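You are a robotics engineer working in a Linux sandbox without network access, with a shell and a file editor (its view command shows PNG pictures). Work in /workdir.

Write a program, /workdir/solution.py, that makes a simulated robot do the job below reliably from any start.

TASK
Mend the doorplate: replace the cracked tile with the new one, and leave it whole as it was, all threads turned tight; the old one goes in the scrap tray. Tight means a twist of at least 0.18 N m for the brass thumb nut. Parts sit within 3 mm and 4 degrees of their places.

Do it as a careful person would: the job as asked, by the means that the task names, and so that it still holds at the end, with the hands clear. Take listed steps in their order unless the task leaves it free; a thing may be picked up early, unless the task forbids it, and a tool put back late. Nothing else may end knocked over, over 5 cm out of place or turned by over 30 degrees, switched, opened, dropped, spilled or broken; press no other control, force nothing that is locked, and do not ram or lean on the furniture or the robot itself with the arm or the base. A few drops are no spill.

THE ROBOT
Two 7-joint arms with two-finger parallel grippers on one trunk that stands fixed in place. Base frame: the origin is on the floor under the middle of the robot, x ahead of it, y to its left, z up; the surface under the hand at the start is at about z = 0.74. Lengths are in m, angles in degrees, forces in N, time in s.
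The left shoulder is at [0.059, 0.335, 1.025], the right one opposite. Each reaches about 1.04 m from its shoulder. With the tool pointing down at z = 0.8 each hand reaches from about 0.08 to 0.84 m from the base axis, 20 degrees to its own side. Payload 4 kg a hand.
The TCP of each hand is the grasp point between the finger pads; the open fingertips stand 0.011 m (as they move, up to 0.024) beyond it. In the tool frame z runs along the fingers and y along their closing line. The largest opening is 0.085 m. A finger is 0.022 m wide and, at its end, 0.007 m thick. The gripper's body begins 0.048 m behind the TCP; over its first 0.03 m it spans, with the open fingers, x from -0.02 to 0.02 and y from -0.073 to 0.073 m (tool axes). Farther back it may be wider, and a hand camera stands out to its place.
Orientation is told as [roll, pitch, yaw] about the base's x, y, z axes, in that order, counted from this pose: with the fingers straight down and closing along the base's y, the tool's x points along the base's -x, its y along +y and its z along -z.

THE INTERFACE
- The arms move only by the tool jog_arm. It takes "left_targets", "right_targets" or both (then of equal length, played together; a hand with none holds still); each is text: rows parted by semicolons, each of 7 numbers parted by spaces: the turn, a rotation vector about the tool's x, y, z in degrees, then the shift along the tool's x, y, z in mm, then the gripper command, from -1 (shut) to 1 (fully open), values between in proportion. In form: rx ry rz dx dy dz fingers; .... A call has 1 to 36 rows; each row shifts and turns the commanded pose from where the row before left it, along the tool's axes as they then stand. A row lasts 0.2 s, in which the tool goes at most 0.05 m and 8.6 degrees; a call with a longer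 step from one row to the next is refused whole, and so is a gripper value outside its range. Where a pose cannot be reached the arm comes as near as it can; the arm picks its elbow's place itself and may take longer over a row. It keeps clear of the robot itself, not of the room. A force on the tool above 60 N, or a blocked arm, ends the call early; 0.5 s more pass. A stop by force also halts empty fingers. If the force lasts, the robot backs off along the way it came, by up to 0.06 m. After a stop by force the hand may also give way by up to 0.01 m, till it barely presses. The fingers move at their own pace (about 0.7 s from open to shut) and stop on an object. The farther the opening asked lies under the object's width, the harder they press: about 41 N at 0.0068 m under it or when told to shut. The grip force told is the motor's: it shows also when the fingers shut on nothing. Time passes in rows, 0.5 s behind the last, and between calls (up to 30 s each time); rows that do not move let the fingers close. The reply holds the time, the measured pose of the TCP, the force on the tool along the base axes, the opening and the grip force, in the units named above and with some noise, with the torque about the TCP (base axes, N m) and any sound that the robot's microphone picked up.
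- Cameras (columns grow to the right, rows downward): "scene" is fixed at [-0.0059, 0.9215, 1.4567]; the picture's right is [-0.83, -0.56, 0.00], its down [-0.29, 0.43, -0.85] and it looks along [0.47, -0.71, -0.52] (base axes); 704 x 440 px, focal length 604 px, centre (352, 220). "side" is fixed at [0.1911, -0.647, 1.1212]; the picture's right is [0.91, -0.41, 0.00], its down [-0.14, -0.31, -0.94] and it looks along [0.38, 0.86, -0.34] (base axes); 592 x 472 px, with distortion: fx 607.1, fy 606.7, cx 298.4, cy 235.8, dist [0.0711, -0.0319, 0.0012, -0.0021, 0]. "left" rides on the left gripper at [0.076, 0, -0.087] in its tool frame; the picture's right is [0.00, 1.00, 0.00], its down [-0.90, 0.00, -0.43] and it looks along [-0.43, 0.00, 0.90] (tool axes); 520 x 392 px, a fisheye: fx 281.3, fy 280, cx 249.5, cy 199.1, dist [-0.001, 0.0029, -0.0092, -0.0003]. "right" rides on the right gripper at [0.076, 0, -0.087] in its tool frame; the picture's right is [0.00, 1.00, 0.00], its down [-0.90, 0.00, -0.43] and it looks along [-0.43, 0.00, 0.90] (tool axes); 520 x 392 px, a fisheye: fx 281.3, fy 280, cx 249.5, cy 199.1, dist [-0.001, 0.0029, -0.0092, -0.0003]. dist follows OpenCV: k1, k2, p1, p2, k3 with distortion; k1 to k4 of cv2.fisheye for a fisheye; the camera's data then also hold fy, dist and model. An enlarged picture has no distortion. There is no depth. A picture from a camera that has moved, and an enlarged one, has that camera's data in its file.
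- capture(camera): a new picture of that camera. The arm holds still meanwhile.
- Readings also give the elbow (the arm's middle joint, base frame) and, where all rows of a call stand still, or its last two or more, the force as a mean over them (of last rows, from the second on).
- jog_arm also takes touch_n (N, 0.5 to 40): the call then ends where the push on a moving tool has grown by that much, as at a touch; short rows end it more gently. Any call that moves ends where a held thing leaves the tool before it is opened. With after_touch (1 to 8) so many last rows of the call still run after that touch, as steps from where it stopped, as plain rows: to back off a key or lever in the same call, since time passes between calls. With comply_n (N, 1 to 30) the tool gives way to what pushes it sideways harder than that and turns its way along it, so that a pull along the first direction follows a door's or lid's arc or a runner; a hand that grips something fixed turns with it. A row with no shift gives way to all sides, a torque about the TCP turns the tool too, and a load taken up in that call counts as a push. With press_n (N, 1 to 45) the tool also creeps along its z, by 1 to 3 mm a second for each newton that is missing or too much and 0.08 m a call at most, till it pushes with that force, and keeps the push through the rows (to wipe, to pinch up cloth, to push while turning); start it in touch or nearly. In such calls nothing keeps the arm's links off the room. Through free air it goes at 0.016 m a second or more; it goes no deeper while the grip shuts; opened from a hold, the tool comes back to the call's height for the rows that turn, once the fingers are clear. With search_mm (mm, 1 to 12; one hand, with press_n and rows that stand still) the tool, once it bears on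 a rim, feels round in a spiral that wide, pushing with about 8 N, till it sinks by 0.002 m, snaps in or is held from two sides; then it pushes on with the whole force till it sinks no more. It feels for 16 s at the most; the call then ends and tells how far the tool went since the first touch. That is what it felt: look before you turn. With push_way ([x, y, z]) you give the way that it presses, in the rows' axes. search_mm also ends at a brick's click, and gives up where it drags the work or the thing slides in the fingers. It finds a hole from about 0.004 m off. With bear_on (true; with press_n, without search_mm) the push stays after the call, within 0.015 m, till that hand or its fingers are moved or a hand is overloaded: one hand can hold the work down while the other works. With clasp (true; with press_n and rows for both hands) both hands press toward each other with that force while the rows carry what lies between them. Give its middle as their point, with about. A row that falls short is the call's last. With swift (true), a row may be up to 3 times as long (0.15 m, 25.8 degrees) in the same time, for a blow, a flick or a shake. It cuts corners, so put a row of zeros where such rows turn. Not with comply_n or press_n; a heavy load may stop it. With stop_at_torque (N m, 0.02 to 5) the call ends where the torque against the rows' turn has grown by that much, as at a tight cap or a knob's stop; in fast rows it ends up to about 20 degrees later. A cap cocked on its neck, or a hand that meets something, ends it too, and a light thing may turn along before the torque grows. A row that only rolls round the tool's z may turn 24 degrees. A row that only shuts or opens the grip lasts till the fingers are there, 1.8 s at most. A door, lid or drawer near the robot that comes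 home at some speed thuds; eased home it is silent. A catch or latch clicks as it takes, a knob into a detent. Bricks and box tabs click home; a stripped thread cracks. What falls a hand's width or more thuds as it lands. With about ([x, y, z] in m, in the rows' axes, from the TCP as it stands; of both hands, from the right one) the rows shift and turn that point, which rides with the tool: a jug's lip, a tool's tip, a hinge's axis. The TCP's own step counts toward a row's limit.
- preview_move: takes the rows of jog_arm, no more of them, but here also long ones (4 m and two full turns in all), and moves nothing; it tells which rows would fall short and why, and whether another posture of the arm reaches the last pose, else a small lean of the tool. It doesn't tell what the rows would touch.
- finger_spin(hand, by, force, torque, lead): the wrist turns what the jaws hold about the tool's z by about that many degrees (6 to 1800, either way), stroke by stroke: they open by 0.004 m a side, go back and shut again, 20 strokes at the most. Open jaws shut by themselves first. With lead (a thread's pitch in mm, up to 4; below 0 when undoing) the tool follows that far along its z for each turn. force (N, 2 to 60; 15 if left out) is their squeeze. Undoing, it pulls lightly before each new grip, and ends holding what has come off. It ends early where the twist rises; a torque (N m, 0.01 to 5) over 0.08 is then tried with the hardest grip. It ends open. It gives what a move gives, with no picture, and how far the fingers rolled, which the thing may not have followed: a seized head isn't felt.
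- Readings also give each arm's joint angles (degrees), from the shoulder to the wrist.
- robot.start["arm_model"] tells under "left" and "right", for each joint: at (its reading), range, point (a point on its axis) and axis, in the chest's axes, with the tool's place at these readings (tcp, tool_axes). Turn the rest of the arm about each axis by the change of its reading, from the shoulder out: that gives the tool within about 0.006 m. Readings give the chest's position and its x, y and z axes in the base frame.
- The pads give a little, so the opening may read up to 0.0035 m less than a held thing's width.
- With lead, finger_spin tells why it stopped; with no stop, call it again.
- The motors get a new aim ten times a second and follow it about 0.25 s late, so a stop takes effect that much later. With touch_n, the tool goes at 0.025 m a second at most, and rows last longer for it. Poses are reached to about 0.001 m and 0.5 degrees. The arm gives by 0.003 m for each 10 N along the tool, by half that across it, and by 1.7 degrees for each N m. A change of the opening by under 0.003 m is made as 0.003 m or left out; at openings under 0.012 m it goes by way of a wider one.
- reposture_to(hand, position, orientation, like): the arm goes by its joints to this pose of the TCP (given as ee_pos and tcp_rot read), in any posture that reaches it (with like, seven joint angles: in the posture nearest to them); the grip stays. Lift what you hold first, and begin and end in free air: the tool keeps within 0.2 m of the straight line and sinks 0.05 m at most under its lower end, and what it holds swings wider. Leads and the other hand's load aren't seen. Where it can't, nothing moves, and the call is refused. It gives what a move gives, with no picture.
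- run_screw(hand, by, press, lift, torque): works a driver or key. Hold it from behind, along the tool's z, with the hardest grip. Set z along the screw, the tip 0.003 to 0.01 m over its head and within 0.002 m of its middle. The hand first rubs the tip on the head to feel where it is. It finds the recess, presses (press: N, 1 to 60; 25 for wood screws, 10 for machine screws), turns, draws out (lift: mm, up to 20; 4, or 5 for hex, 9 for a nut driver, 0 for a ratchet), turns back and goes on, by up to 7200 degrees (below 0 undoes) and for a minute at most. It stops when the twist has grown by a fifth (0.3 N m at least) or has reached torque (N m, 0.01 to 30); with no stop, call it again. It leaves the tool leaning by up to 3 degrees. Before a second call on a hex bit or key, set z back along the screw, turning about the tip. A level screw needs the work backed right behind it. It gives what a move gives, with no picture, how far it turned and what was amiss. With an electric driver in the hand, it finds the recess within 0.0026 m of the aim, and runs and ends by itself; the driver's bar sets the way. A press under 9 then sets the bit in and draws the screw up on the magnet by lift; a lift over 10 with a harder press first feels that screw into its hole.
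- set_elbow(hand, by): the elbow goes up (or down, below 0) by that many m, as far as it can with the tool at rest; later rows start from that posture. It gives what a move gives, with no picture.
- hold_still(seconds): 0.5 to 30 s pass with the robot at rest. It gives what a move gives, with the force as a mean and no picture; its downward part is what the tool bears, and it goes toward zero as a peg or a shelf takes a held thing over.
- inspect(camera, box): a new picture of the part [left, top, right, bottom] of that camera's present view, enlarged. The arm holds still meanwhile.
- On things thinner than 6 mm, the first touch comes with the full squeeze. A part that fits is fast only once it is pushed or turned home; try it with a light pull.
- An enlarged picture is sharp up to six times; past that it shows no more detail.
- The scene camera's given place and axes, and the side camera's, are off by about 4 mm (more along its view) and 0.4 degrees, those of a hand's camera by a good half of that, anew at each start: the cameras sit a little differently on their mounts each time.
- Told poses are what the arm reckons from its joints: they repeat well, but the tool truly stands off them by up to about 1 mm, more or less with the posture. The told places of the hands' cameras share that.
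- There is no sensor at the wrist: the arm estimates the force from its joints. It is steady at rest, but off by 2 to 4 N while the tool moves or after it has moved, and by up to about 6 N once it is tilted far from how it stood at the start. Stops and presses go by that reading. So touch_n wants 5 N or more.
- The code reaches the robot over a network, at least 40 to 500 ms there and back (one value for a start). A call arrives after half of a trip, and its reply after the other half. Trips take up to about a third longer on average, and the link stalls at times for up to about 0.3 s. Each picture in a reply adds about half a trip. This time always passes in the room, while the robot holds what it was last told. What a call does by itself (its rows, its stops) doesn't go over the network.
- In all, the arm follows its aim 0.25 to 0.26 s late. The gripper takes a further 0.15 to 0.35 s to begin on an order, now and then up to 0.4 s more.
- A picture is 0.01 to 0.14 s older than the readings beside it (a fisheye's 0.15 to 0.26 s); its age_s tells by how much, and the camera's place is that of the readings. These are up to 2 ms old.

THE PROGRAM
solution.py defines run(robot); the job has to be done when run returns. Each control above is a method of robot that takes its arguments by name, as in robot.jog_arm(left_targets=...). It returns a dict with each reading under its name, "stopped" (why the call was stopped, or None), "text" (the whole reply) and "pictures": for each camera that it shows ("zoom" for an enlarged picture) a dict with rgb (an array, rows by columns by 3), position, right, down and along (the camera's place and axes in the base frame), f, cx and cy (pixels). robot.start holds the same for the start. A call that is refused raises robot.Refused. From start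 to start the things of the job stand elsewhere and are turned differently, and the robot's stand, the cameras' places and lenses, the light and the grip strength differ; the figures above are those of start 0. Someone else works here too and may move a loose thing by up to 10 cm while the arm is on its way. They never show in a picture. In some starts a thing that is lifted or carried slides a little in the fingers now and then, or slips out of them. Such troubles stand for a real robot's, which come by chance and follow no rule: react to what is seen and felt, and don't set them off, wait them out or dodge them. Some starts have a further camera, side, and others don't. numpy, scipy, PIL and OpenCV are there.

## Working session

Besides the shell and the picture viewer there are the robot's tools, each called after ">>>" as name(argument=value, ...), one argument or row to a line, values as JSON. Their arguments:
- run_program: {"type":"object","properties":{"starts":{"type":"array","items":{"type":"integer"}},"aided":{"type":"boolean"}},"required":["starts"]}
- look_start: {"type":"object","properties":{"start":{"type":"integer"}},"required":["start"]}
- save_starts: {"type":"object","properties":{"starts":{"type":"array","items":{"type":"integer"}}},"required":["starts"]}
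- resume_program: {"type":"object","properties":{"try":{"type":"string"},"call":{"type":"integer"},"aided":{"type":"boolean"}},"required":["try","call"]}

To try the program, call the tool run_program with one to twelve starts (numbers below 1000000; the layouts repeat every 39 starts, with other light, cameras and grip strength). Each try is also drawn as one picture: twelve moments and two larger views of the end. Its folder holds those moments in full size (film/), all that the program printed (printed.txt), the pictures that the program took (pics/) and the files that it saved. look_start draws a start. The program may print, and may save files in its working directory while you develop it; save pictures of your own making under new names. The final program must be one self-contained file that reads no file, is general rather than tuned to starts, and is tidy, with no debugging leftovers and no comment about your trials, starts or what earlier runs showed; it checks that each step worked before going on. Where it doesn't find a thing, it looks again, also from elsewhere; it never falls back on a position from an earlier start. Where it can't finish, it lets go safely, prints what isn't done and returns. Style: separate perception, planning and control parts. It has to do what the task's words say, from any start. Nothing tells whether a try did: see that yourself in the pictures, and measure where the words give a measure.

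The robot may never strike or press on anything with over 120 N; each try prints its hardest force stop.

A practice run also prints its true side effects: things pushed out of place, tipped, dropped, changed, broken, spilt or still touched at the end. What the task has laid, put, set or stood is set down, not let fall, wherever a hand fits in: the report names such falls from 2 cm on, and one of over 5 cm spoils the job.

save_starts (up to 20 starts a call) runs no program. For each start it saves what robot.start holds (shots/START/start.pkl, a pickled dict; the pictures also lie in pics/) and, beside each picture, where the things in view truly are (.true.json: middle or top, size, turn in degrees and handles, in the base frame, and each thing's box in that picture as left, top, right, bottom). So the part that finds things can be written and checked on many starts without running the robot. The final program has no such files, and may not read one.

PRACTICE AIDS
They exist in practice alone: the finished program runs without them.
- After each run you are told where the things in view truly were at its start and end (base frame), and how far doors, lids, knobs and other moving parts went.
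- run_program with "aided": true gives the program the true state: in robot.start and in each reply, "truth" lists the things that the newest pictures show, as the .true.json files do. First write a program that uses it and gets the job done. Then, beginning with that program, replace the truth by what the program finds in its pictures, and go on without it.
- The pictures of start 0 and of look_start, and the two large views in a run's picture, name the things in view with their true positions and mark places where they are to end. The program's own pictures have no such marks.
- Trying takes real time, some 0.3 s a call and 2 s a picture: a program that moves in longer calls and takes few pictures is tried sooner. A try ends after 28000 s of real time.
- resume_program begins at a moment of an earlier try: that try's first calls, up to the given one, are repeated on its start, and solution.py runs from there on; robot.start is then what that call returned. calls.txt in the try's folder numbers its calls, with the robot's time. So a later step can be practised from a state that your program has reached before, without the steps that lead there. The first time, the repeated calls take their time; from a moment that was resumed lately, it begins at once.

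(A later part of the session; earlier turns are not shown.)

```bash
cd /workdir && cat src/30_planning.py src/40_control.py
```

```text
# ======================================================================================
# Planning
# ======================================================================================

SIDES = {'right': -1, 'left': 1}
WRIST = 0.31                # from the TCP back to the wrist
ARM_LENGTH = 0.728          # from the shoulder to the wrist, with the elbow not quite straight
ARM_FOLDED = 0.3
UPRIGHT_REACH = 0.695       # from the shoulder to where an upright hand can both look and work
ROLL_RANGE = 180            # how far the hand turns to either side of its middle yaw
LOOK_HEIGHT = 0.055         # how far over a grasp the hand takes its last look
CARRY_HEIGHT = 0.054        # of a carried part over the table: just clear of the nuts


def shoulder(side):
    return np.array([0.059, 0.335 * SIDES[side], 1.025])


def stretch(side, pose):
    return np.linalg.norm(transform(pose, (0, 0, WRIST)) - shoulder(side))


def span(side, points):
    """The level distance from the shoulder to points."""
    return np.linalg.norm(np.asarray(points)[..., :2] - shoulder(side)[:2], axis=-1)


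def middle_yaw(side, position):
    """The hand's yaw at this place with its last joint in the middle of its range."""
    return bearing(position - shoulder(side)) + 180 * SIDES[side]


def twist_of(side, pose):
    return abs(nearest(yaw_of(pose) - middle_yaw(side, pose[:3, 3]), 0))


def backed_off(pose, distance):
    return pose @ pose_at((0, 0, distance))


def drawn_in(side, pose, distance):
    """The pose shifted towards the shoulder."""
    return moved(pose, (*(-distance * heading(bearing(pose[:3, 3] - shoulder(side)))), 0))


def within_reach(side, pose):
    while stretch(side, pose) > ARM_LENGTH:
        pose = drawn_in(side, pose, 5 * MM)
    return pose


@dataclass
class Grasp:
    """A way to hold a part."""
    width: float
    hand: np.ndarray            # the hand's pose in the part's frame
    rest: np.ndarray            # how the part lies when it is set down from this grasp
    steps: int = 0              # how often it must be taken anew before it can be fitted
    effort: float = 0.0
    twists: tuple = (0, 180)    # those of the wrist at which the arm can make it
    spare: float = 0.0          # how much wider the part is between pads that meet it askew

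    @property
    def opening(self):
        return self.width + self.spare + 10 * MM


def plain_grasp(part, turn=0):
    """Upright and across the part, as it has to be held to be fitted."""
    return Grasp(part.size[1], pose_at((0, 0, part.tips + finger_reach(part.size[1])), turn), np.eye(4))


def leaning_hand(corner, lean, width):
    """The hand that leans towards x and has the lower corners of its pads at the given point."""
    return pose_at(corner, tilt=(0, lean)) @ pose_at((-FINGER_WIDTH / 2, 0, finger_reach(width)))


def quarter_turns(rest):
    """How many it takes to bring a part's top up."""
    return round(1 - rest[2, 2])


def grasps(part, pose):
    """Yields the ways of taking a part that lies like this."""
    rest = part.rest(pose)
    quarters = quarter_turns(rest)
    for turn in range(0, 360, 90 if part.symmetry or quarters == 1 else 15):
        lie = pose_at(yaw=-turn) @ rest
        base = np.linalg.inv(lie)
        length, width, height = (part.extent(axis) for axis in lie[:3, :3])
        tips = max(2.5 * MM, height - 20 * MM) if quarters else part.tips
        if width > FULL_OPENING:
            for x in BARS_X:
                yield Grasp(BAR_WIDTH, base @ pose_at((0, x, tips + finger_reach(BAR_WIDTH))), rest, 1, 2)
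            continue

        plain = not quarters and np.isclose(width, part.size[1])
        off_flats = not part.symmetry and turn % NUT_FLATS > 0
        for shift in (0, length / 4, -length / 4):
            hand = pose_at((shift, 0, tips + finger_reach(width)))
            yield Grasp(width, base @ hand, rest, 0 if plain and not shift else quarters + 1, off_flats + bool(shift))

        for lean, skew in product(range(10, 61, 5), (0, 10, -10, 20, -20) if part.symmetry else (0,)):
            hand = pose_at(yaw=skew) @ leaning_hand((0, 0, 2.5 * MM), lean, width)
            effort = 7 + lean / 10 + abs(skew)
            yield Grasp(width, base @ hand, rest, quarters + 1, effort, (0, 60), 0.6 * MM * abs(skew))

        # Taken at a lean of 55 and set down at one of -35, the part makes a quarter turn. The pads must
        # cover its middle and clear the table both times.
        turned = pose_at((0, 0, length / 2), tilt=(0, -90)) @ pose_at((0, 0, -height / 2)) @ lie
        if turned[2, 2] > rest[2, 2] + 0.5:
            x = max(14.6 * MM - length / 2, 0)
            hand = leaning_hand((x, 0, max(2 * MM, height / 2 - 1.43 * x - 5 * MM)), 55, width)
            yield Grasp(width, base @ hand, turned, quarters, 0, (55, 105))


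class Table:
    """Where the table is bare, as several views agree on it."""

    def __init__(self, views, plate):
        self.grid = Grid(plate[:2, 3], 0.42, 3 * MM)
        self.z = plate[2, 3]
        bare, seen = np.sum([bare_table(view, self.grid, plate) for view in views], axis=0)
        self.free = (bare > 0.5 * seen) | (self.grid.distance_from(PLATE, plate) < 0.025)

    def strike_out(self, part, pose):
        self.free &= self.grid.distance_from(part, pose) > 0.02

    def clutter(self, points):
        """The share of the points that are not over bare table."""
        cells = np.round((points[:, :2] - self.grid.xy[0, 0]) / self.grid.cell).astype(int)
        return 1 - self.free[tuple(np.clip(cells, 0, self.grid.count - 1).T)].mean()


@dataclass
class Planner:
    """Chooses grasps and places for a part among the other things, by adding up points against each choice."""
    part: Part
    table: Table
    things: dict

    def awkwardness(self, side, grasp, pose):
        """Counts against a grasp: a stretched arm, a twisted wrist, and things in the gripper's way."""
        hand = pose @ grasp.hand
        stretches = [stretch(side, way) for way in (hand, backed_off(hand, LOOK_HEIGHT), raised(hand, CARRY_HEIGHT))]
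        twist, (least, most) = twist_of(side, hand), grasp.twists
        if min(stretches) < ARM_FOLDED or max(stretches) > ARM_LENGTH or not least <= twist <= most:
            return np.inf
        points = transform(hand, gripper_points(grasp.opening))
        depth = max(self.table.z - points[:, 2].min(), *(thing.depth(at, points) for thing, at in self.things.items()))
        return (60 * max(max(stretches) - 0.69, 0) + (twist / 130) ** 4 + (40 + depth / MM) * (depth > 0)
                + 3 * self.table.clutter(points[points[:, 2] < hand[2, 3] + 0.06]))

    def grasp(self, wanted, pose, goal, misses):
        """The side and the grasp by which the part gets soonest into the wanted hand, ready for the goal.

        `misses` are hand poses that have failed; the like of them are tried last.
        """
        def cost(choice):
            side, grasp = choice
            hands = [pose @ grasp.hand @ pose_at(yaw=turn) for turn in (0, 180)]
            failures = sum(not differs(hand, miss, 4 * MM, 20) for hand in hands for miss in misses)
            at_goal = (twist_of(side, goal @ grasp.hand) / 130) ** 4 if goal is not None and not grasp.steps else 0
            return (10 * grasp.steps + grasp.effort + 6 * (side != wanted) + 15 * failures + at_goal
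                    + self.awkwardness(side, grasp, pose))

        choice = min(product(SIDES, grasps(self.part, pose)), key=cost)
        if cost(choice) == np.inf:
            raise Trouble(f'the {self.part.name} lies out of reach')
        return choice

    def parking(self, side, grasp, hand, wanted):
        """Where the hand, now at the given pose, should set the part down for the wanted hand to take it."""
        following = [other for other in grasps(self.part, grasp.rest) if other.steps == quarter_turns(grasp.rest)]

        def judge(footing):
            cost = self.awkwardness(side, grasp, footing @ grasp.rest)
            return cost if cost == np.inf else cost + min(
                self.awkwardness(wanted, other, footing @ grasp.rest) for other in following)

        yaws = yaw_of(hand) - yaw_of(grasp.rest @ grasp.hand) + np.array(sorted(range(-165, 181, 15), key=abs))
        return self.spot(hand @ np.linalg.inv(grasp.hand), yaws, judge) @ grasp.rest

    def spot(self, near, yaws, judge):
        """The pose on bare table that is the best compromise of being near, roomy and good for the judge."""
        grid, room = self.table.grid, 0.028
        free = self.table.free & np.all([grid.distance_from(*thing) > 0 for thing in self.things.items()], axis=0)
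        headroom = ndimage.distance_transform_edt(self.table.free) * grid.cell
        way = np.linalg.norm(grid.xy - near[:2, 3], axis=-1) + 3 * np.maximum(0.1 - headroom, 0)
        costs = []
        for yaw in yaws:
            stamp = Grid((0, 0), max(self.part.size) / 2 + 2 * room, grid.cell)
            stamp = np.uint8(stamp.distance_from(self.part, pose_at(yaw=yaw)) <= room)
            fits = cv2.erode(np.uint8(free), stamp, borderValue=0)
            costs.append(np.where(fits, (way + abs(yaw - yaws[0]) * 0.5 * MM) / 0.03, np.inf)[::4, ::4])
        costs = np.array(costs)
        best, best_cost = None, np.inf
        for k, i, j in zip(*np.unravel_index(np.argsort(costs, axis=None), costs.shape)):
            if costs[k, i, j] >= best_cost:
                break
            pose = pose_at([*grid.xy[4 * i, 4 * j], self.table.z], yaws[k])
            cost = costs[k, i, j] + judge(pose)
            if cost < best_cost:
                best, best_cost = pose, cost
        if best is None:
            raise Trouble(f'there is no free place for the {self.part.name}')
        return best


# ======================================================================================
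# Control
# ======================================================================================

TOOL_AXES = np.diag([-1.0, 1.0, -1.0])      # the robot's tool axes in the hand's frame
SQUEEZE = 8 * MM                            # shutting this far under a part's width gives the full grip
USUAL_POSTURE = [0, -4, 0, 120, 0, 64, 0]   # elbow up, wrist in the middle of its range


class Hand:
    """One arm with its gripper and camera."""

    def __init__(self, robot, side):
        self.robot, self.side = robot, side
        self.reading = robot.start
        self.start = self.pose
        self.aim = self.pose                # the pose that the rows have led to
        self.yaw = self.measured_yaw()      # of the aim, counted without wrapping
        self.opening = FULL_OPENING
        self.camera = Camera(robot.start['pictures'][side])
        self.camera_place = np.linalg.inv(self.pose) @ self.camera.told
        self.calibrated = False
        self.part = None                    # what it holds, by which grasp, and that part's pose in the hand
        self.grasp = None
        self.hold = None

    @property
    def pose(self):
        pose = pose_at(self.reading[f'{self.side}_ee_pos'])
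        pose[:3, :3] = Rotation.from_euler('xyz', self.reading[f'{self.side}_tcp_rot'], degrees=True).as_matrix()
        return pose

    @property
    def width(self):
        return self.reading[f'{self.side}_grip_width']

    @property
    def torque(self):
        return self.reading[f'{self.side}_ft_torque'][2]

    @property
    def part_pose(self):
        return self.pose @ self.hold

    def wait(self):
        self.reading = self.robot.hold_still(seconds=0.5)

    def look(self, points=None, hidden=()):
        """A view of the points, enlarged; without points, the whole view."""
        self.wait()
        self.camera.told = self.pose @ self.camera_place
        picture = take_picture(self.robot, self.side, self.camera, points)
        return View(picture, self.camera.mount, [*gripper_solids(self.pose, self.width), *hidden])

    def row_to(self, pose):
        """The row that takes the aim to the pose, as exactly as the robot reads it."""
        step = np.linalg.inv(self.aim) @ pose
        turn = np.round(Rotation.from_matrix(step[:3, :3]).as_rotvec(degrees=True), 1)
        return self.row(turn, np.round(step[:3, 3] / MM, 1))

    def row(self, turn=(0, 0, 0), shift_mm=(0, 0, 0)):
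        self.aim = self.aim @ moved(np.eye(4), np.multiply(shift_mm, MM), turn)
        numbers = [*TOOL_AXES @ turn, *TOOL_AXES @ shift_mm]
        return ' '.join(f'{number:.1f}' for number in numbers) + f' {2 * self.opening / FULL_OPENING - 1:.3f}'

    def send(self, rows, **stops):
        """Plays the rows and returns whether one of the given stops ended them early."""
        stopped = None
        while rows and not stopped:
            self.reading = self.robot.jog_arm(**{f'{self.side}_targets': ';'.join(rows[:36])}, **stops)
            rows, stopped = rows[36:], self.reading['stopped']
        if stopped:
            self.take_stock(stopped, expected=bool(stops))
        self.check_hold()
        return bool(stopped)

    def take_stock(self, stopped, expected):
        """After a stop, the robot goes on from where the hand stands."""
        self.aim, self.yaw = self.pose, self.measured_yaw()
        if not expected:
            self.wait()
            self.check_hold()
            raise Blocked(f'the {self.side} hand was stopped: {stopped}')

    def measured_yaw(self):
        roll = SIDES[self.side] * self.reading[f'{self.side}_joint angles'][6]
        return nearest(yaw_of(self.pose), middle_yaw(self.side, self.pose[:3, 3]) - roll)

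    def check_hold(self):
        if self.part and self.width < self.grasp.width - 5 * MM:
            part, self.part = self.part, None
            raise Slipped(f'the {part.name} slipped out of the fingers', self.part_pose)

    def move(self, goal, step=40 * MM, **stops):
        """Goes to the goal in a straight line, turning whichever way the wrist allows."""
        middle = middle_yaw(self.side, goal[:3, 3])
        yaw = nearest(yaw_of(goal), self.yaw)
        if abs(yaw - middle) > ROLL_RANGE + (15 if abs(yaw - self.yaw) < 15 else 0):
            yaw = nearest(yaw, middle)
        start = np.array([*self.aim[:3, 3], self.yaw, *tilt_of(self.aim)])
        change = np.array([*goal[:3, 3], yaw, *tilt_of(goal)]) - start
        count = int(max(np.linalg.norm(change[:3]) / step, np.linalg.norm(change[3:]) / 8)) + 1
        ways = [start + change * (k + 1) / count for k in range(count)]
        self.yaw = yaw
        return self.send([self.row_to(pose_at(way[:3], way[3], way[4:])) for way in ways], **stops)

    def go(self, goal, step=40 * MM):
        """Moves through free air and checks that the hand got there."""
        self.move(goal, step)
        if differs(self.pose, goal, 1.5 * MM, 3):
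            self.wait()
            self.aim[:3, 3] = self.pose[:3, 3]
            self.move(goal, step)
            if differs(self.pose, goal, 8 * MM, 3):
                raise Blocked(f'the {self.side} hand cannot reach its goal')

    def travel(self, goal, height):
        """Goes up, over and down to the goal, with the TCP no lower than `height` on the way."""
        for pose in (self.aim, goal):
            if pose[2, 3] < height - 3 * MM and gap(self.aim, goal) > 10 * MM:
                self.go(raised(pose, height - pose[2, 3]))
        self.go(goal)

    def feel(self, goal, expected=0.0):
        """Creeps towards the goal till the hand touches something; returns how far short it stopped.

        The arm's sense of force errs as it moves, so a touch well before the expected one must come twice.
        """
        short = np.inf
        for _ in range(4):
            touched = self.move(goal, 2 * MM, touch_n=5)
            before, short = short, self.pose[2, 3] - goal[2, 3]
            if not touched or short < expected + 1.5 * MM or short > before - 0.7 * MM:
                break
        return short

    def lower_to(self, goal, beyond=6 * MM):
        """Feels for something to stand on at the goal; returns how far over the goal the hand stopped."""
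        return self.feel(raised(goal, -beyond), beyond) - beyond

    def wiggle(self, radius):
        """Leans lightly on what it touches and circles once, so that a chamfer can take hold."""
        centre = raised(self.aim, -1 * MM)
        turns = [moved(centre, (*radius * heading(angle), 0)) for angle in range(0, 405, 45)]
        self.send([self.row_to(pose) for pose in [centre, *turns, centre]])

    def roll(self, angle, rise=0.0, step=23.0, opening=None):
        """Turns about the fingers' axis, rising evenly; with `opening`, the fingers go there first."""
        rows = []
        if opening:
            self.opening = opening
            rows.append(self.row())
        count = int(max(abs(angle) / step, abs(rise) / (2 * MM))) + 1
        turns, rises = (np.diff(np.round(np.linspace(0, total, count + 1), 1)) for total in (angle, rise / MM))
        self.yaw += angle
        self.send(rows + [self.row((0, 0, turn), (0, 0, up)) for turn, up in zip(turns, rises)])

    def set_opening(self, opening):
        self.opening = min(opening, FULL_OPENING)
        self.send([self.row()])

    def shut_on(self, part, grasp):
        self.set_opening(grasp.width - SQUEEZE)
        if not -4.5 * MM < self.width - grasp.width < 2.5 * MM + grasp.spare:
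            raise Slipped(f'the fingers did not get hold of the {part.name}')
        self.part, self.grasp, self.hold = part, grasp, np.linalg.inv(grasp.hand)

    def let_go(self, room=14 * MM):
        self.part = None
        self.set_opening(self.width + room)

    def rest(self):
        """Draws the hand up and back, out of the other one's way, and gives the arm its usual posture."""
        place = shoulder(self.side) + (0.25, 0, -0.03)
        twist = np.clip(self.yaw - middle_yaw(self.side, self.aim[:3, 3]), -160, 160)
        self.move(within_reach(self.side, raised(self.aim, max(TABLE_Z + 0.16 - self.aim[2, 3], 0))))
        for share in (1, 1, 0.5, 0):
            self.move(pose_at(place, middle_yaw(self.side, place) + share * twist))
            with suppress(self.robot.Refused):
                self.reading = self.robot.reposture_to(hand=self.side, position=place.tolist(),
                                                       orientation=[0, 0, 180], like=USUAL_POSTURE)
                break
        self.aim, self.yaw = self.pose, self.measured_yaw()
        self.check_hold()


def take_picture(robot, name, camera, points=None):
    if points is None:
        return robot.capture(camera=name)['pictures'][name]
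    return robot.inspect(camera=name, box=camera.box_around(points))['pictures']['zoom']


NUT_OPENING = 35 * MM
NUT_SHUT = NUT.size[1] - SQUEEZE
FIRM_PRESS = 5.5 * MM       # the arm gives this much under the push that keeps the loose plate from turning
FIRST_TURN = 30             # by which a nut is broken loose
TIGHT = 0.22                # N m: the twist asked for, with a margin for the arm's coarse sense of torque


def stroke_end(hand, way):
    """The yaw near one end of the wrist's range at which the pads meet the nut's flats as they do now."""
    return nearest(hand.yaw, middle_yaw(hand.side, hand.aim[:3, 3]) + 160 * way, NUT_FLATS)


def wind(hand, yaw, height):
    """Turns the open fingers round the nut to a new yaw and height."""
    hand.roll(yaw - hand.yaw, height - hand.aim[2, 3], opening=NUT_OPENING)


def grip_nut(hand, press=0.0):
    """Shuts the fingers on two flats of the nut and leans on it."""
    hand.set_opening(NUT_SHUT)
    if hand.width > NUT.size[1]:
        inward = np.sign(middle_yaw(hand.side, hand.aim[:3, 3]) - hand.yaw)
        wind(hand, hand.yaw + inward * NUT_FLATS / 2, hand.aim[2, 3])
        hand.set_opening(NUT_SHUT)
    if hand.width < NUT.size[1] - 5 * MM:
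        raise Slipped('the thumb nut is not between the fingers')
    if press:
        hand.send([hand.row(shift_mm=(0, 0, -press / MM))])


def turn_nut(hand, angle, step=23.0):
    """Turns the gripped nut along its thread."""
    hand.roll(angle, angle / 360 * THREAD_PITCH, step)


def unscrew(hand, height, done, wanted):
    """Turns the nut on from `done` to `wanted` degrees off its seat, at which the TCP has the given height."""
    while done < wanted:
        wind(hand, stroke_end(hand, -1), height + min(done / 360, THREAD_TURNS) * THREAD_PITCH)
        grip_nut(hand)
        angle = min(stroke_end(hand, 1) - hand.yaw, wanted - done)
        turn_nut(hand, angle)
        done += round(angle)


def run_down(hand, height, turns):
    """Turns the nut down its thread, to just short of its seat, at which the TCP has the given height."""
    to_go, margin = round(turns * 360), 30
    while to_go > margin:
        wind(hand, stroke_end(hand, 1), height + to_go / 360 * THREAD_PITCH)
        grip_nut(hand, 1.5 * MM)
        angle = min(round(hand.yaw - stroke_end(hand, -1)), to_go - margin)
        turn_nut(hand, -angle)
        to_go -= angle


def loosen(hand):
    """Breaks the gripped nut loose."""
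    turn_nut(hand, FIRST_TURN, 5)
    return True


def tighten(hand):
    """Turns the gripped nut on by up to a quarter turn; returns the twist reached, or 0 if it is not tight yet.

    A nut that will go no farther prises the pads apart with its knurl. The twist is what the torque drops by
    when the fingers open, since the reading has an offset that changes with every move of the arm.
    """
    narrowest = hand.width
    for _ in range(9):
        turn_nut(hand, -10, 8)
        if hand.width > narrowest + 0.2 * MM:
            loaded = hand.torque
            hand.set_opening(NUT_OPENING)
            twist = loaded - hand.torque
            return twist if twist > TIGHT else 0
        narrowest = min(narrowest, hand.width)
    return 0
```

```bash
cd /workdir && sed -n 1,330p src/50_job.py
```

```text
# ======================================================================================
# The job
# ======================================================================================

WORK_AREA = (0.6, -0.05), 0.55      # the middle and the radius of what the hands can reach


class Bench:
    """What is known of the things on the table, and the ways of looking that keep it up to date."""

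    def __init__(self, robot):
        self.robot = robot
        self.hands = {side: Hand(robot, side) for side in SIDES}
        self.cameras = {name: Camera(picture) for name, picture in robot.start['pictures'].items() if name not in SIDES}
        self.active = None
        self.z = TABLE_Z
        self.table = None
        self.plate = None
        self.plate_home = None
        self.fitted = {}            # the parts on the plate, with their poses in its frame
        self.loose = {}             # the other things, with the poses in which they were last seen

    @property
    def plate_shape(self):
        """The plate with its frame, unless that is known to be off its seat."""
        seat = self.plate @ FRAME.seat_at(0)
        frame = turned_like(FRAME, self.loose.get(FRAME, seat), seat)
        return BARE_PLATE if differs(frame, seat, 5 * MM, 5) else PLATE

    def others(self, part):
        things = {PLATE: self.plate, **{other: self.plate @ seat for other, seat in self.fitted.items()}, **self.loose}
        return {other: pose for other, pose in things.items() if other is not part}

    def twins(self, part):
        """Solids that cover the things that the part could be taken for."""
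        return [other.hull(pose) for other, pose in self.others(part).items() if other.tips and other.size == part.size]

    def planner(self, part):
        return Planner(part, self.table, self.others(part))

    def use(self, hand):
        """Gives the bench to this hand."""
        if self.active is not hand:
            for other in self.hands.values():
                if other is not hand:
                    other.rest()
            self.active = hand
        if not hand.calibrated and self.table:
            self.calibrate(hand)

    def travel(self, hand, goal):
        height = self.z + 0.085
        if hand.part:
            height = self.z + CARRY_HEIGHT + hand.pose[2, 3] - hand.part.lowest(hand.part_pose)
        elif leans(hand.aim) and angle_between(hand.aim, goal) > 20:
            hand.rest()
        hand.travel(goal, height)

    def look(self, name, points=None, hidden=()):
        """A view from the named camera, with the given solids and whatever its hand holds masked out."""
        if name in self.cameras:
            return View(take_picture(self.robot, name, self.cameras[name], points), hidden=hidden)
        hand = self.hands[name]
        return hand.look(points, [*hidden, hand.part.hull(hand.part_pose, 2 * MM)] if hand.part else hidden)

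    def viewpoints(self, hand, pose, height):
        """Takes the hand over the pose and yields at three yaws, so that no glare spoils every view."""
        place = within_reach(hand.side, pose_at([*pose[:2, 3], self.z + height]))[:3, 3]
        way = 1 if hand.yaw < middle_yaw(hand.side, hand.aim[:3, 3]) else -1
        for turn in (-120, 0, 120):
            self.travel(hand, pose_at(place, middle_yaw(hand.side, place) + way * turn))
            yield

    def inspect(self, name, part, guess, hidden, play):
        """The part's pose in an enlarged view, or None.

        What is not at table height is only a picture of the part. What lies inside another tile or nut is that
        other one; and a fallen tile, which shows no digit to be told by, must not even lie behind another.
        """
        view = self.look(name, part.hull(guess, 0.018), hidden)
        pose = measure(view, part, guess, play)
        if pose is None or not -0.012 < part.lowest(pose) - self.z < 0.055:
            return None
        middle = transform(pose, [part.middle])
        for other, at in self.others(part).items() if part.tumbled else ():
            if other.size == part.size:
                view.hide(other.hull(at))
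                if other.depth(at, middle) > -4 * MM:
                    return None
        return pose if not fallen(pose) or view.sees(view.project(middle[None])) else None

    def scan(self, name, part, middle, reach, heights, hidden, play=None):
        """Looks over an area for the part, then at the likely places enlarged; yields what it makes of each."""
        whole = self.look(name, hidden=hidden)
        found = [hit for height in heights for hit in match(whole, part, [*middle, self.z + height], reach)]
        for score, guess in sorted(found, key=lambda hit: -hit[0])[:4]:
            if score > 0.28:
                yield self.inspect(name, part, guess, hidden, play)

    def search(self, part, heights=(0,), hidden=(), play=None):
        """Finds the part anywhere on the table: with every camera as it stands, then with the hands elsewhere."""
        def sweeps():
            yield from ('right', *self.cameras, 'left')
            for hand in self.hands.values():
                if self.active in (None, hand) or not self.active.part:
                    self.use(hand)
                    for x, y in ((0.45, 0.05), (0.5, 0.3)):
                        for _ in self.viewpoints(hand, pose_at((x, y * SIDES[hand.side], 0)), 0.29):
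                            yield hand.side
                    hand.rest()
            yield from self.cameras

        pose = likeliest(pose for name in sweeps() for pose in self.scan(name, part, *WORK_AREA, heights, hidden, play))
        if pose is None:
            raise Trouble(f'the {part.name} is nowhere to be seen')
        return pose

    def locate(self, hand, part, guess, play=None):
        """The part's pose: where it should be, else there or near there from other sides, else anywhere."""
        def from_other_sides():
            for _ in self.viewpoints(hand, guess, 0.15):
                yield self.inspect(hand.side, part, guess, twins, play)
                yield from self.scan(hand.side, part, guess[:2, 3], 0.2, heights, twins)

        twins = self.twins(part)
        heights = (0, BACK_TOP, NUT.seat) if part.tips else (0,)
        pose = self.inspect(hand.side, part, guess, twins, play)
        if pose is None:
            pose = likeliest(from_other_sides())
        if pose is None:
            pose = self.search(part, heights, twins)
            self.use(hand)
        return turned_like(part, pose, guess)

    def see(self, hand, part, play=None, wary=False):
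        """Looks where a loose thing lies now, from three sides if that is a surprise; returns its pose."""
        guess = self.loose[part]
        pose = self.locate(hand, part, guess, play)
        surprise = wary or np.abs(part.hull(pose) - part.hull(guess))[:, 2].max() > 2.5 * MM
        if surprise and (fallen(pose) or not part.symmetry):
            views = [self.look(hand.side, part.hull(pose, 0.025), self.twins(part))
                     for _ in self.viewpoints(hand, pose, 0.12)]
            pose = turned_like(part, triangulate(views, part, pose), guess)
        if np.linalg.norm(tilt_of(part.footing(pose))) < 3:
            pose = part.levelled(pose, part.footing(pose)[2, 3])
        self.loose[part] = raised(pose, max(self.z - part.lowest(pose), 0))
        return self.loose[part]

    def see_plate(self, hand):
        self.plate = PLATE.levelled(self.locate(hand, self.plate_shape, self.plate), self.z)

    def see_seated(self, hand, part, seat, play=SEATED):
        """Looks at the plate and at a part that has been left at a pose in its frame; returns the part's pose."""
        self.loose[part] = self.plate @ seat
        self.see_plate(hand)
        self.loose[part] = self.plate @ seat
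        return self.see(hand, part, play)

    def plate_stayed(self, hand):
        """Looks at the plate; if someone has moved it, it is to be left there."""
        before = self.plate
        self.see_plate(hand)
        if differs(before, self.plate):
            self.plate_home = self.plate @ np.linalg.inv(before) @ self.plate_home
        return not differs(before, self.plate)

    def approach_plate(self, hand, hover):
        """Brings the hand to a pose in the plate's frame and sees that the plate is still there."""
        self.use(hand)
        for _ in range(3):
            self.travel(hand, within_reach(hand.side, self.plate @ hover))
            if self.plate_stayed(hand):
                return
        raise Trouble('the doorplate does not stay put')

    def calibrate(self, hand):
        """Finds how the hand's camera sits, from views of the plate from three sides; returns the views."""
        for _ in range(3):
            views = [hand.look() for _ in self.viewpoints(hand, self.plate, 0.13)]
            play = LYING if self.table else (*LYING[:2], 5 * MM, *LYING[3:])
            found = fit(views, self.plate_shape, self.plate, play, 8 * MM, calibrate=True)
            if found.support > SURE:
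                hand.camera.mount, hand.calibrated = found.mount, True
                self.plate = PLATE.levelled(found.pose, self.z)
                return views
            self.see_plate(hand)
        raise Trouble(f'the {hand.side} camera gives no steady view of the doorplate')


class Handler:
    """Picks parts up and puts them down, and goes after those that move or slip."""

    def __init__(self, bench):
        self.bench = bench

    def bring(self, part, taker, deliver, arrived, goal=None):
        """Works till the part is seen in a pose that `arrived` accepts.

        `deliver` gets it there once the hand `taker` holds it plainly. A part that this hand cannot take so
        is first moved, or turned over, by whichever hand can.
        """
        bench, misses, trouble = self.bench, [], None
        for _ in range(40):
            hand = bench.active
            try:
                if trouble:
                    self.recover(hand, part, trouble)
                    trouble = None
                elif hand.part and hand is taker and not hand.grasp.steps:
                    deliver()
                elif hand.part:
                    self.park(hand, taker)
                elif arrived(bench.loose[part]):
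                    return
                else:
                    self.pick_up(part, taker, goal, misses)
            except Mishap as error:
                trouble = error
        raise Trouble(f'the {part.name} could not be brought to its place')

    def recover(self, hand, part, trouble):
        print(f'Trying again, because {trouble}.')
        bench = self.bench
        if isinstance(trouble, Blocked):
            hand.rest()
            return
        if trouble.pose is not None:
            bench.loose[part] = part.levelled(trouble.pose, bench.z)
        self.withdraw(hand)
        bench.see(hand, part, wary=True)

    def pick_up(self, part, taker, goal, misses):
        """Looks at the part from over the best grasp and takes it, unless it proves to lie elsewhere."""
        bench, guess = self.bench, self.bench.loose[part]
        side, grasp = bench.planner(part).grasp(taker.side, guess, goal, misses)
        hand = bench.hands[side]
        bench.use(hand)
        misses.append(guess @ grasp.hand)
        hand.opening = grasp.opening
        bench.travel(hand, backed_off(guess @ grasp.hand, LOOK_HEIGHT))
        if not differs(guess, bench.see(hand, part)):
            self.reach_down(hand, part, bench.loose[part] @ grasp.hand)
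            hand.shut_on(part, grasp)
        misses.pop()
        if hand.part:
            self.lift(hand)

    def reach_down(self, hand, part, goal):
        self.bench.travel(hand, backed_off(goal, 0.03))
        if hand.feel(goal) > 2.5 * MM:
            raise Slipped(f'the fingers met something on their way down to the {part.name}')

    def lift(self, hand):
        height = max(self.bench.z + CARRY_HEIGHT - hand.part.lowest(hand.part_pose), 0.015)
        hand.go(raised(hand.aim, height), 6 * MM)
        self.bench.loose[hand.part] = hand.part_pose

    def withdraw(self, hand):
        """Opens the fingers and draws them back."""
        with suppress(Mishap):      # a part that has just slipped may stop the arm once more
            if hand.part or hand.opening < hand.width - 1 * MM:
                hand.let_go()
            hand.move(backed_off(hand.aim, 0.02), 10 * MM)
        hand.move(within_reach(hand.side, raised(hand.aim, max(self.bench.z + 0.09 - hand.aim[2, 3], 0.02))))

    def carry_over(self, hand, place):
        above = raised(place, self.bench.z + CARRY_HEIGHT - hand.part.lowest(place))
        self.bench.travel(hand, within_reach(hand.side, above @ np.linalg.inv(hand.hold)))

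    def see_hold(self, hand, points=()):
        """Measures how the part lies in the fingers; returns the view, which shows the points too."""
        view = hand.look(np.vstack([hand.part.hull(hand.part_pose, 4 * MM), *points]))
        pose = measure(view, hand.part, hand.part_pose, HELD, least=LIKELY)
        if pose is not None:
            hand.hold = np.linalg.inv(hand.pose) @ pose
        view.hide(hand.part.hull(hand.part_pose, 1 * MM))
        return view

    def set_down(self, hand, place):
        """Lowers the held part till it stands; lets go only if that is at the height of the place."""
        part, plain = hand.part, not hand.grasp.steps
        self.carry_over(hand, place)
        if plain:
            self.see_hold(hand)
        goal = place @ np.linalg.inv(hand.hold)
        hand.go(raised(goal, 0.035))
        if not -3 * MM < hand.lower_to(goal) < (3 if plain else 10) * MM:
            self.lift(hand)
            return False
        self.withdraw(hand)
        self.bench.loose[part] = place
        self.bench.see(hand, part)
        return True

    def park(self, hand, taker):
        """Sets the held part down on bare table, where the hand `taker` can take it well."""
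        part = hand.part
        place = self.bench.planner(part).parking(hand.side, hand.grasp, hand.pose, taker.side)
        if not self.set_down(hand, place):
            self.bench.table.strike_out(part, part.footing(place))

    def fit_in(self, hand, seat, entry):
        """Lowers the held part into its seat on the plate, which it enters `entry` higher up, and lets go."""
        part = hand.part
        for nudge in ((0, 0), (0, 0), (0, 0), (0.6, 0), (-0.6, 0), (0, 0.6), (0, -0.6), (1.1, 0), (-1.1, 0)):
            goal = self.take_aim(hand, seat) @ pose_at([*np.multiply(nudge, MM), 0]) @ np.linalg.inv(hand.hold)
            hand.go(raised(goal, entry + 10 * MM))
            hand.go(raised(goal, entry + 3 * MM), 3 * MM)
            short = hand.lower_to(goal)
            if short > entry / 2 and not part.symmetry:
                hand.wiggle(0.7 * MM)
                short = hand.lower_to(goal)
            if abs(short) < min(0.65 * entry, 4 * MM):
                self.withdraw(hand)
                self.bench.see_seated(hand, part, seat)
                return
            self.lift(hand)
        raise Trouble(f'the {part.name} does not go into its place')

    def take_aim(self, hand, seat):
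        """Holds the part by its seat and measures both in one picture; returns the seat's pose."""
        bench, part = self.bench, hand.part
        for _ in range(3):
            place = bench.plate @ seat
            aside = (place @ np.linalg.inv(hand.hold))[:3, :2] @ part.aside
            if part is FRAME:
                aside *= np.sign(aside @ (shoulder(hand.side) - place[:3, 3]))
            self.carry_over(hand, moved(place, aside))
            nearby = transform(moved(hand.pose, -aside), box((-0.11, 0), (-0.056, 0.056), (0,)))
            nearby[:, 2] = bench.z + BACK_TOP
```

```bash
cd /workdir && sed -n 331,620p src/50_job.py
```

```text
            view = self.see_hold(hand, [nearby])
            found = fit([view], bench.plate_shape, bench.plate, KNOWN)
            if found.support > 0.5:
                bench.plate = PLATE.levelled(found.pose, bench.z)
                place = pose_at((found.pose @ seat)[:3, 3], yaw_of(found.pose @ seat))
                return place if part.symmetry else raised(find_stud(view, raised(place, -seat[2, 3])), seat[2, 3])
            if bench.plate_stayed(hand):
                return bench.plate @ seat
        raise Trouble('the doorplate does not stay put')


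class Job:
    """The steps of the repair. Each one looks first and checks its result."""

    def __init__(self, robot):
        self.bench = Bench(robot)
        self.handler = Handler(self.bench)
        self.hand = None            # the hand that works at the plate
        self.pocket = None          # the seat of the seven, in the plate's frame
        self.nuts = {replace(NUT, name=f'{name} thumb nut'): NUT.seat_at(x)
                     for name, x in zip(('left', 'right'), STUDS_X)}
        self.bench.fitted = {FRAME: FRAME.seat_at(0), **self.nuts, **{replace(STUD): STUD.seat_at(x) for x in STUDS_X}}

    def steps(self):
        return [('finding the things', self.survey),
                ('measuring the doorplate', self.study_plate),
                *[(f'taking off the {nut.name}', partial(self.take_off_nut, nut)) for nut in self.nuts],
                ('taking off the frame', self.take_off_frame),
                ('putting the cracked tile in the scrap tray', self.scrap_old_tile),
                ('fitting the new tile', self.fit_new_tile),
                ('fitting the frame', self.fit_frame),
                *[(f'fitting the {nut.name}', partial(self.fit_nut, nut)) for nut in self.nuts],
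                *[(f'tightening the {nut.name}', partial(self.tighten_nut, nut)) for nut in self.nuts],
                ('leaving the doorplate where it lay', self.put_plate_back)]

    def survey(self):
        bench = self.bench
        bench.plate = PLATE.levelled(bench.search(PLATE), bench.z)
        bench.loose[TRAY] = TRAY.levelled(bench.search(TRAY), bench.z)
        bench.loose[NEW_TILE] = bench.search(NEW_TILE, (8 * MM,), [PLATE.hull(bench.plate)], LOOSE)
        spans = {side: span(side, bench.plate[:3, 3]) for side in SIDES}
        self.hand = bench.hands['right' if spans['right'] < UPRIGHT_REACH else min(spans, key=spans.get)]

    def study_plate(self):
        """Calibrates the camera, feels how high the plate lies, reads its digits and maps the table."""
        bench, hand = self.bench, self.hand
        wide = [View(bench.robot.start['pictures'][side], hidden=gripper_solids(other.start, FULL_OPENING))
                for side, other in bench.hands.items()]
        bench.use(hand)
        views = bench.calibrate(hand)
        self.feel_height()
        found = fit(views, PLATE, bench.plate, (*LYING[:2], 0.1 * MM, 0.03, 0.03, 5), 8 * MM, calibrate=True)
        hand.camera.mount = found.mount
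        views = [view.mounted(found.mount) for view in views]
        bench.plate, seven = find_seven(views, PLATE.levelled(found.pose, bench.z))
        bench.plate_home = bench.plate
        bench.table = Table(views + wide, bench.plate)
        bench.fitted.update({OLD_TILE if x == seven else replace(OTHER_TILE): OLD_TILE.seat_at(x) for x in POCKETS_X})
        self.pocket = bench.fitted[OLD_TILE]

    def feel_height(self):
        """Sets the fingertips on the plate's back, on both sides of the frame."""
        bench, hand = self.bench, self.hand
        hand.set_opening(0.075)
        goal = bench.plate @ self.easiest(pose_at((0, 0, BACK_TOP + finger_reach(0.075))))
        if stretch(hand.side, raised(goal, LOOK_HEIGHT)) > ARM_LENGTH:
            return
        bench.travel(hand, raised(goal, 0.035))
        error = hand.lower_to(goal, 10 * MM)
        hand.go(raised(goal, LOOK_HEIGHT))
        if abs(error) < 8 * MM:
            bench.z += error
            bench.plate = raised(bench.plate, error)

    def easiest(self, local):
        """Of a hand pose in the plate's frame and the same turned by half, the one that twists the wrist less."""
        choices = (local, local @ pose_at(yaw=180))
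        return min(choices, key=lambda pose: twist_of(self.hand.side, self.bench.plate @ pose))

    def slide_plate(self, goal):
        """Draws the plate over the table by its frame, to the pose that the function `goal` gives."""
        bench, hand = self.bench, self.hand
        local = self.easiest(FRAME.seat_at(0) @ plain_grasp(FRAME).hand)
        hand.opening = 0.075
        bench.approach_plate(hand, backed_off(local, LOOK_HEIGHT))
        with suppress(Mishap):
            self.handler.reach_down(hand, FRAME, bench.plate @ local)
            hand.set_opening(FRAME.size[1] - SQUEEZE)
            bench.plate = goal()
            hand.go(bench.plate @ local, 8 * MM)
        self.handler.withdraw(hand)
        bench.see_plate(hand)

    def draw_plate_near(self):
        bench, side = self.bench, self.hand.side

        def too_far(plate, reach=UPRIGHT_REACH - 0.015):
            return np.inf if span(side, transform(plate, box(STUDS_X, (0,), (0,)))).max() > reach else 0

        if too_far(bench.plate, UPRIGHT_REACH + 0.01):
            planner = Planner(PLATE, bench.table, bench.loose)
            self.slide_plate(lambda: planner.spot(bench.plate, [yaw_of(bench.plate)], too_far))

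    def force_nut(self, nut, start, turn, tries):
        """Leans on the seated nut and calls `turn` till that succeeds; returns its result and the hand's pose.

        The wrist begins `start` off its middle. If the plate turns along, the hand leans harder the next time.
        """
        bench, hand = self.bench, self.hand
        press = FIRM_PRESS
        for _ in range(tries):
            self.draw_plate_near()
            position = (bench.plate @ self.nuts[nut])[:3, 3]
            yaw = nearest(0, middle_yaw(hand.side, position) + start - yaw_of(bench.plate), NUT_FLATS)
            local = self.nuts[nut] @ plain_grasp(nut, yaw).hand
            hand.opening = NUT_OPENING + 5 * MM
            bench.approach_plate(hand, backed_off(local, LOOK_HEIGHT))
            grip = bench.plate @ local
            with suppress(Mishap):
                self.handler.reach_down(hand, nut, grip)
                grip_nut(hand, press)
                result = turn(hand)
                wind(hand, hand.yaw, grip[2, 3])
                plate = measure(bench.look(hand.side), PLATE, bench.plate, reach=0.08)
                if plate is not None and differs(bench.plate, plate, 0.03, 15):
                    bench.plate = plate
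                    press = min(press + FIRM_PRESS / 2, 2.5 * FIRM_PRESS)
                elif result:
                    return result, grip
            self.handler.withdraw(hand)
        raise Trouble(f'the {nut.name} does not turn as it should')

    def take_off_nut(self, nut):
        bench, hand, seat = self.bench, self.hand, self.nuts[nut]
        del bench.fitted[nut]
        for _ in range(3):
            _, grip = self.force_nut(nut, -160, loosen, 4)
            bench.loose[nut] = bench.plate @ seat
            with suppress(Mishap):
                self.free_nut(nut, grip[2, 3])
            if not hand.part:
                self.handler.withdraw(hand)
            if hand.part or gap(bench.see_seated(hand, nut, seat, None), bench.plate @ seat) > 3 * MM:
                self.put_aside(nut)
                return
        raise Trouble(f'the {nut.name} stays on its stud')

    def free_nut(self, nut, height):
        """Undoes the loose nut and lifts it off its stud, unless the plate comes up with it."""
        bench, hand = self.bench, self.hand
        done = FIRST_TURN
        for wanted in 360 * (THREAD_TURNS + np.array([0.75, 2, 4])):
            unscrew(hand, height, done, wanted)
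            hand.shut_on(nut, plain_grasp(nut))
            hand.go(raised(hand.aim, 0.015), 4 * MM)
            plate = measure(bench.look(hand.side), PLATE, bench.plate, LOOSE)
            if plate is None or (plate @ self.nuts[nut])[2, 3] < bench.z + nut.seat + 5 * MM:
                return
            hand.go(raised(hand.aim, -0.015), 4 * MM)
            hand.let_go()
            done = wanted
        raise Trouble(f'the {nut.name} does not come off its stud')

    def put_aside(self, part):
        def on_table(pose):
            return not leans(pose) and pose[2, 3] < self.bench.z + 4 * MM

        self.handler.bring(part, self.hand, partial(self.handler.park, self.hand, self.hand), on_table)

    def release(self, part):
        """Looks at the plate from over a part that only lies on it, and counts that part as loose."""
        bench = self.bench
        hover = backed_off(self.easiest(bench.fitted[part] @ plain_grasp(part).hand), LOOK_HEIGHT)
        bench.approach_plate(self.hand, hover)
        bench.loose[part] = bench.plate @ bench.fitted.pop(part)

    def take_off_frame(self):
        self.release(FRAME)
        self.put_aside(FRAME)

    def scrap_old_tile(self):
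        bench, handler, hand = self.bench, self.handler, self.hand
        self.release(OLD_TILE)
        spans = {side: span(side, bench.loose[TRAY][:3, 3]) for side in SIDES}
        if spans[hand.side] > UPRIGHT_REACH - 0.1:
            hand = bench.hands[min(spans, key=spans.get)]

        def deliver():
            guess = bench.loose[TRAY]
            twist = hand.yaw - middle_yaw(hand.side, guess[:3, 3])
            yaw = yaw_of(hand.part_pose) + np.clip(twist, -150, 150) - twist
            handler.carry_over(hand, pose_at(guess[:3, 3], yaw))
            tray = bench.see(hand, TRAY)
            if gap(guess, tray) < 0.02:
                place = pose_at([*tray[:2, 3], bench.z + TRAY_FLOOR], yaw)
                beyond = span(hand.side, place[:3, 3]) - UPRIGHT_REACH
                handler.set_down(hand, drawn_in(hand.side, place, np.clip(beyond, 0, 0.018)))

        def in_tray(pose):
            footing = OLD_TILE.footing(pose)
            return (not leans(footing) and footing[2, 3] < bench.z + 0.012 and gap(footing, bench.loose[TRAY]) < 0.05
                    and gap(footing, bench.see(bench.active, TRAY)) < 0.05)

        handler.bring(OLD_TILE, hand, deliver, in_tray)

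    def seat(self, part, seat, entry, tolerance=(2.5 * MM, 3)):
        """Brings a loose part to a pose in the plate's frame, which it enters `entry` higher up."""
        bench, hand = self.bench, self.hand

        def deliver():
            turn = 0 if part.symmetry else yaw_of(self.easiest(seat) @ hand.hold)
            self.handler.fit_in(hand, seat @ pose_at(yaw=turn), entry)

        def seated(pose):
            return not differs(turned_like(part, pose, bench.plate @ seat), bench.plate @ seat, *tolerance)

        self.handler.bring(part, hand, deliver, seated, bench.plate @ seat if part.symmetry else None)

    def fit_part(self, part, seat, rim):
        self.seat(part, seat, rim - part.seat)
        del self.bench.loose[part]
        self.bench.fitted[part] = seat

    def fit_new_tile(self):
        self.fit_part(NEW_TILE, self.pocket, BACK_TOP)

    def fit_frame(self):
        self.fit_part(FRAME, FRAME.seat_at(0), STUD_TOP)

    def fit_nut(self, nut):
        """Sets the nut on its stud and runs it down to the frame."""
        bench, handler, hand, seat = self.bench, self.handler, self.hand, self.nuts[nut]
        thread_start = raised(seat, THREAD_TURNS * THREAD_PITCH)
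        for _ in range(3):
            self.draw_plate_near()
            self.seat(nut, thread_start, STUD_TOP - thread_start[2, 3], (4 * MM, 10))
            grip = pose_at([*bench.loose[nut][:2, 3], bench.z + nut.seat], hand.yaw) @ plain_grasp(nut).hand
            turns = (bench.loose[nut][2, 3] - bench.z - nut.seat) / THREAD_PITCH
            turns = THREAD_TURNS if turns > THREAD_TURNS - 1 else turns - 1
            with suppress(Mishap):
                hand.opening = NUT_OPENING
                handler.reach_down(hand, nut, raised(grip, turns * THREAD_PITCH))
                run_down(hand, grip[2, 3], turns)
            handler.withdraw(hand)
            if not differs(bench.see_seated(hand, nut, seat), bench.plate @ seat, 3 * MM, 5):
                del bench.loose[nut]
                bench.fitted[nut] = seat
                return
        raise Trouble(f'the {nut.name} does not run down its thread')

    def tighten_nut(self, nut):
        twist, _ = self.force_nut(nut, 45, tighten, 16)
        print(f'The {nut.name} is tightened with {twist:.2f} N m.')
        self.handler.withdraw(self.hand)
        self.bench.see_plate(self.hand)

    def put_plate_back(self):
        bench = self.bench
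        for _ in range(2):
            if differs(bench.plate_home, bench.plate, 1.5 * MM, 1.5):
                self.slide_plate(lambda: bench.plate_home)

    def finish(self):
        """Sets down whatever is still held and takes the hands away."""
        bench, handler = self.bench, self.handler
        for hand in bench.hands.values():
            with suppress(Trouble, bench.robot.Refused):
                if hand.part and hand.part.lowest(hand.part_pose) > bench.z + STUD_TOP:
                    handler.park(hand, hand)
            with suppress(Trouble, bench.robot.Refused):
                if hand.part:
                    hand.feel(raised(hand.aim, bench.z - hand.part.lowest(hand.part_pose)))
                if hand.aim[2, 3] < bench.z + 0.08:
                    handler.withdraw(hand)
            with suppress(Trouble, bench.robot.Refused):
                hand.rest()


def run(robot):
    job = Job(robot)
    steps = job.steps()
    try:
        while steps:
            steps[0][1]()
            steps.pop(0)
        print('The doorplate is mended.')
    except (Trouble, robot.Refused) as trouble:
        print(f'Stopped because {trouble}. Not done: ' + ', '.join(name for name, _ in steps) + '.')
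    job.finish()
```

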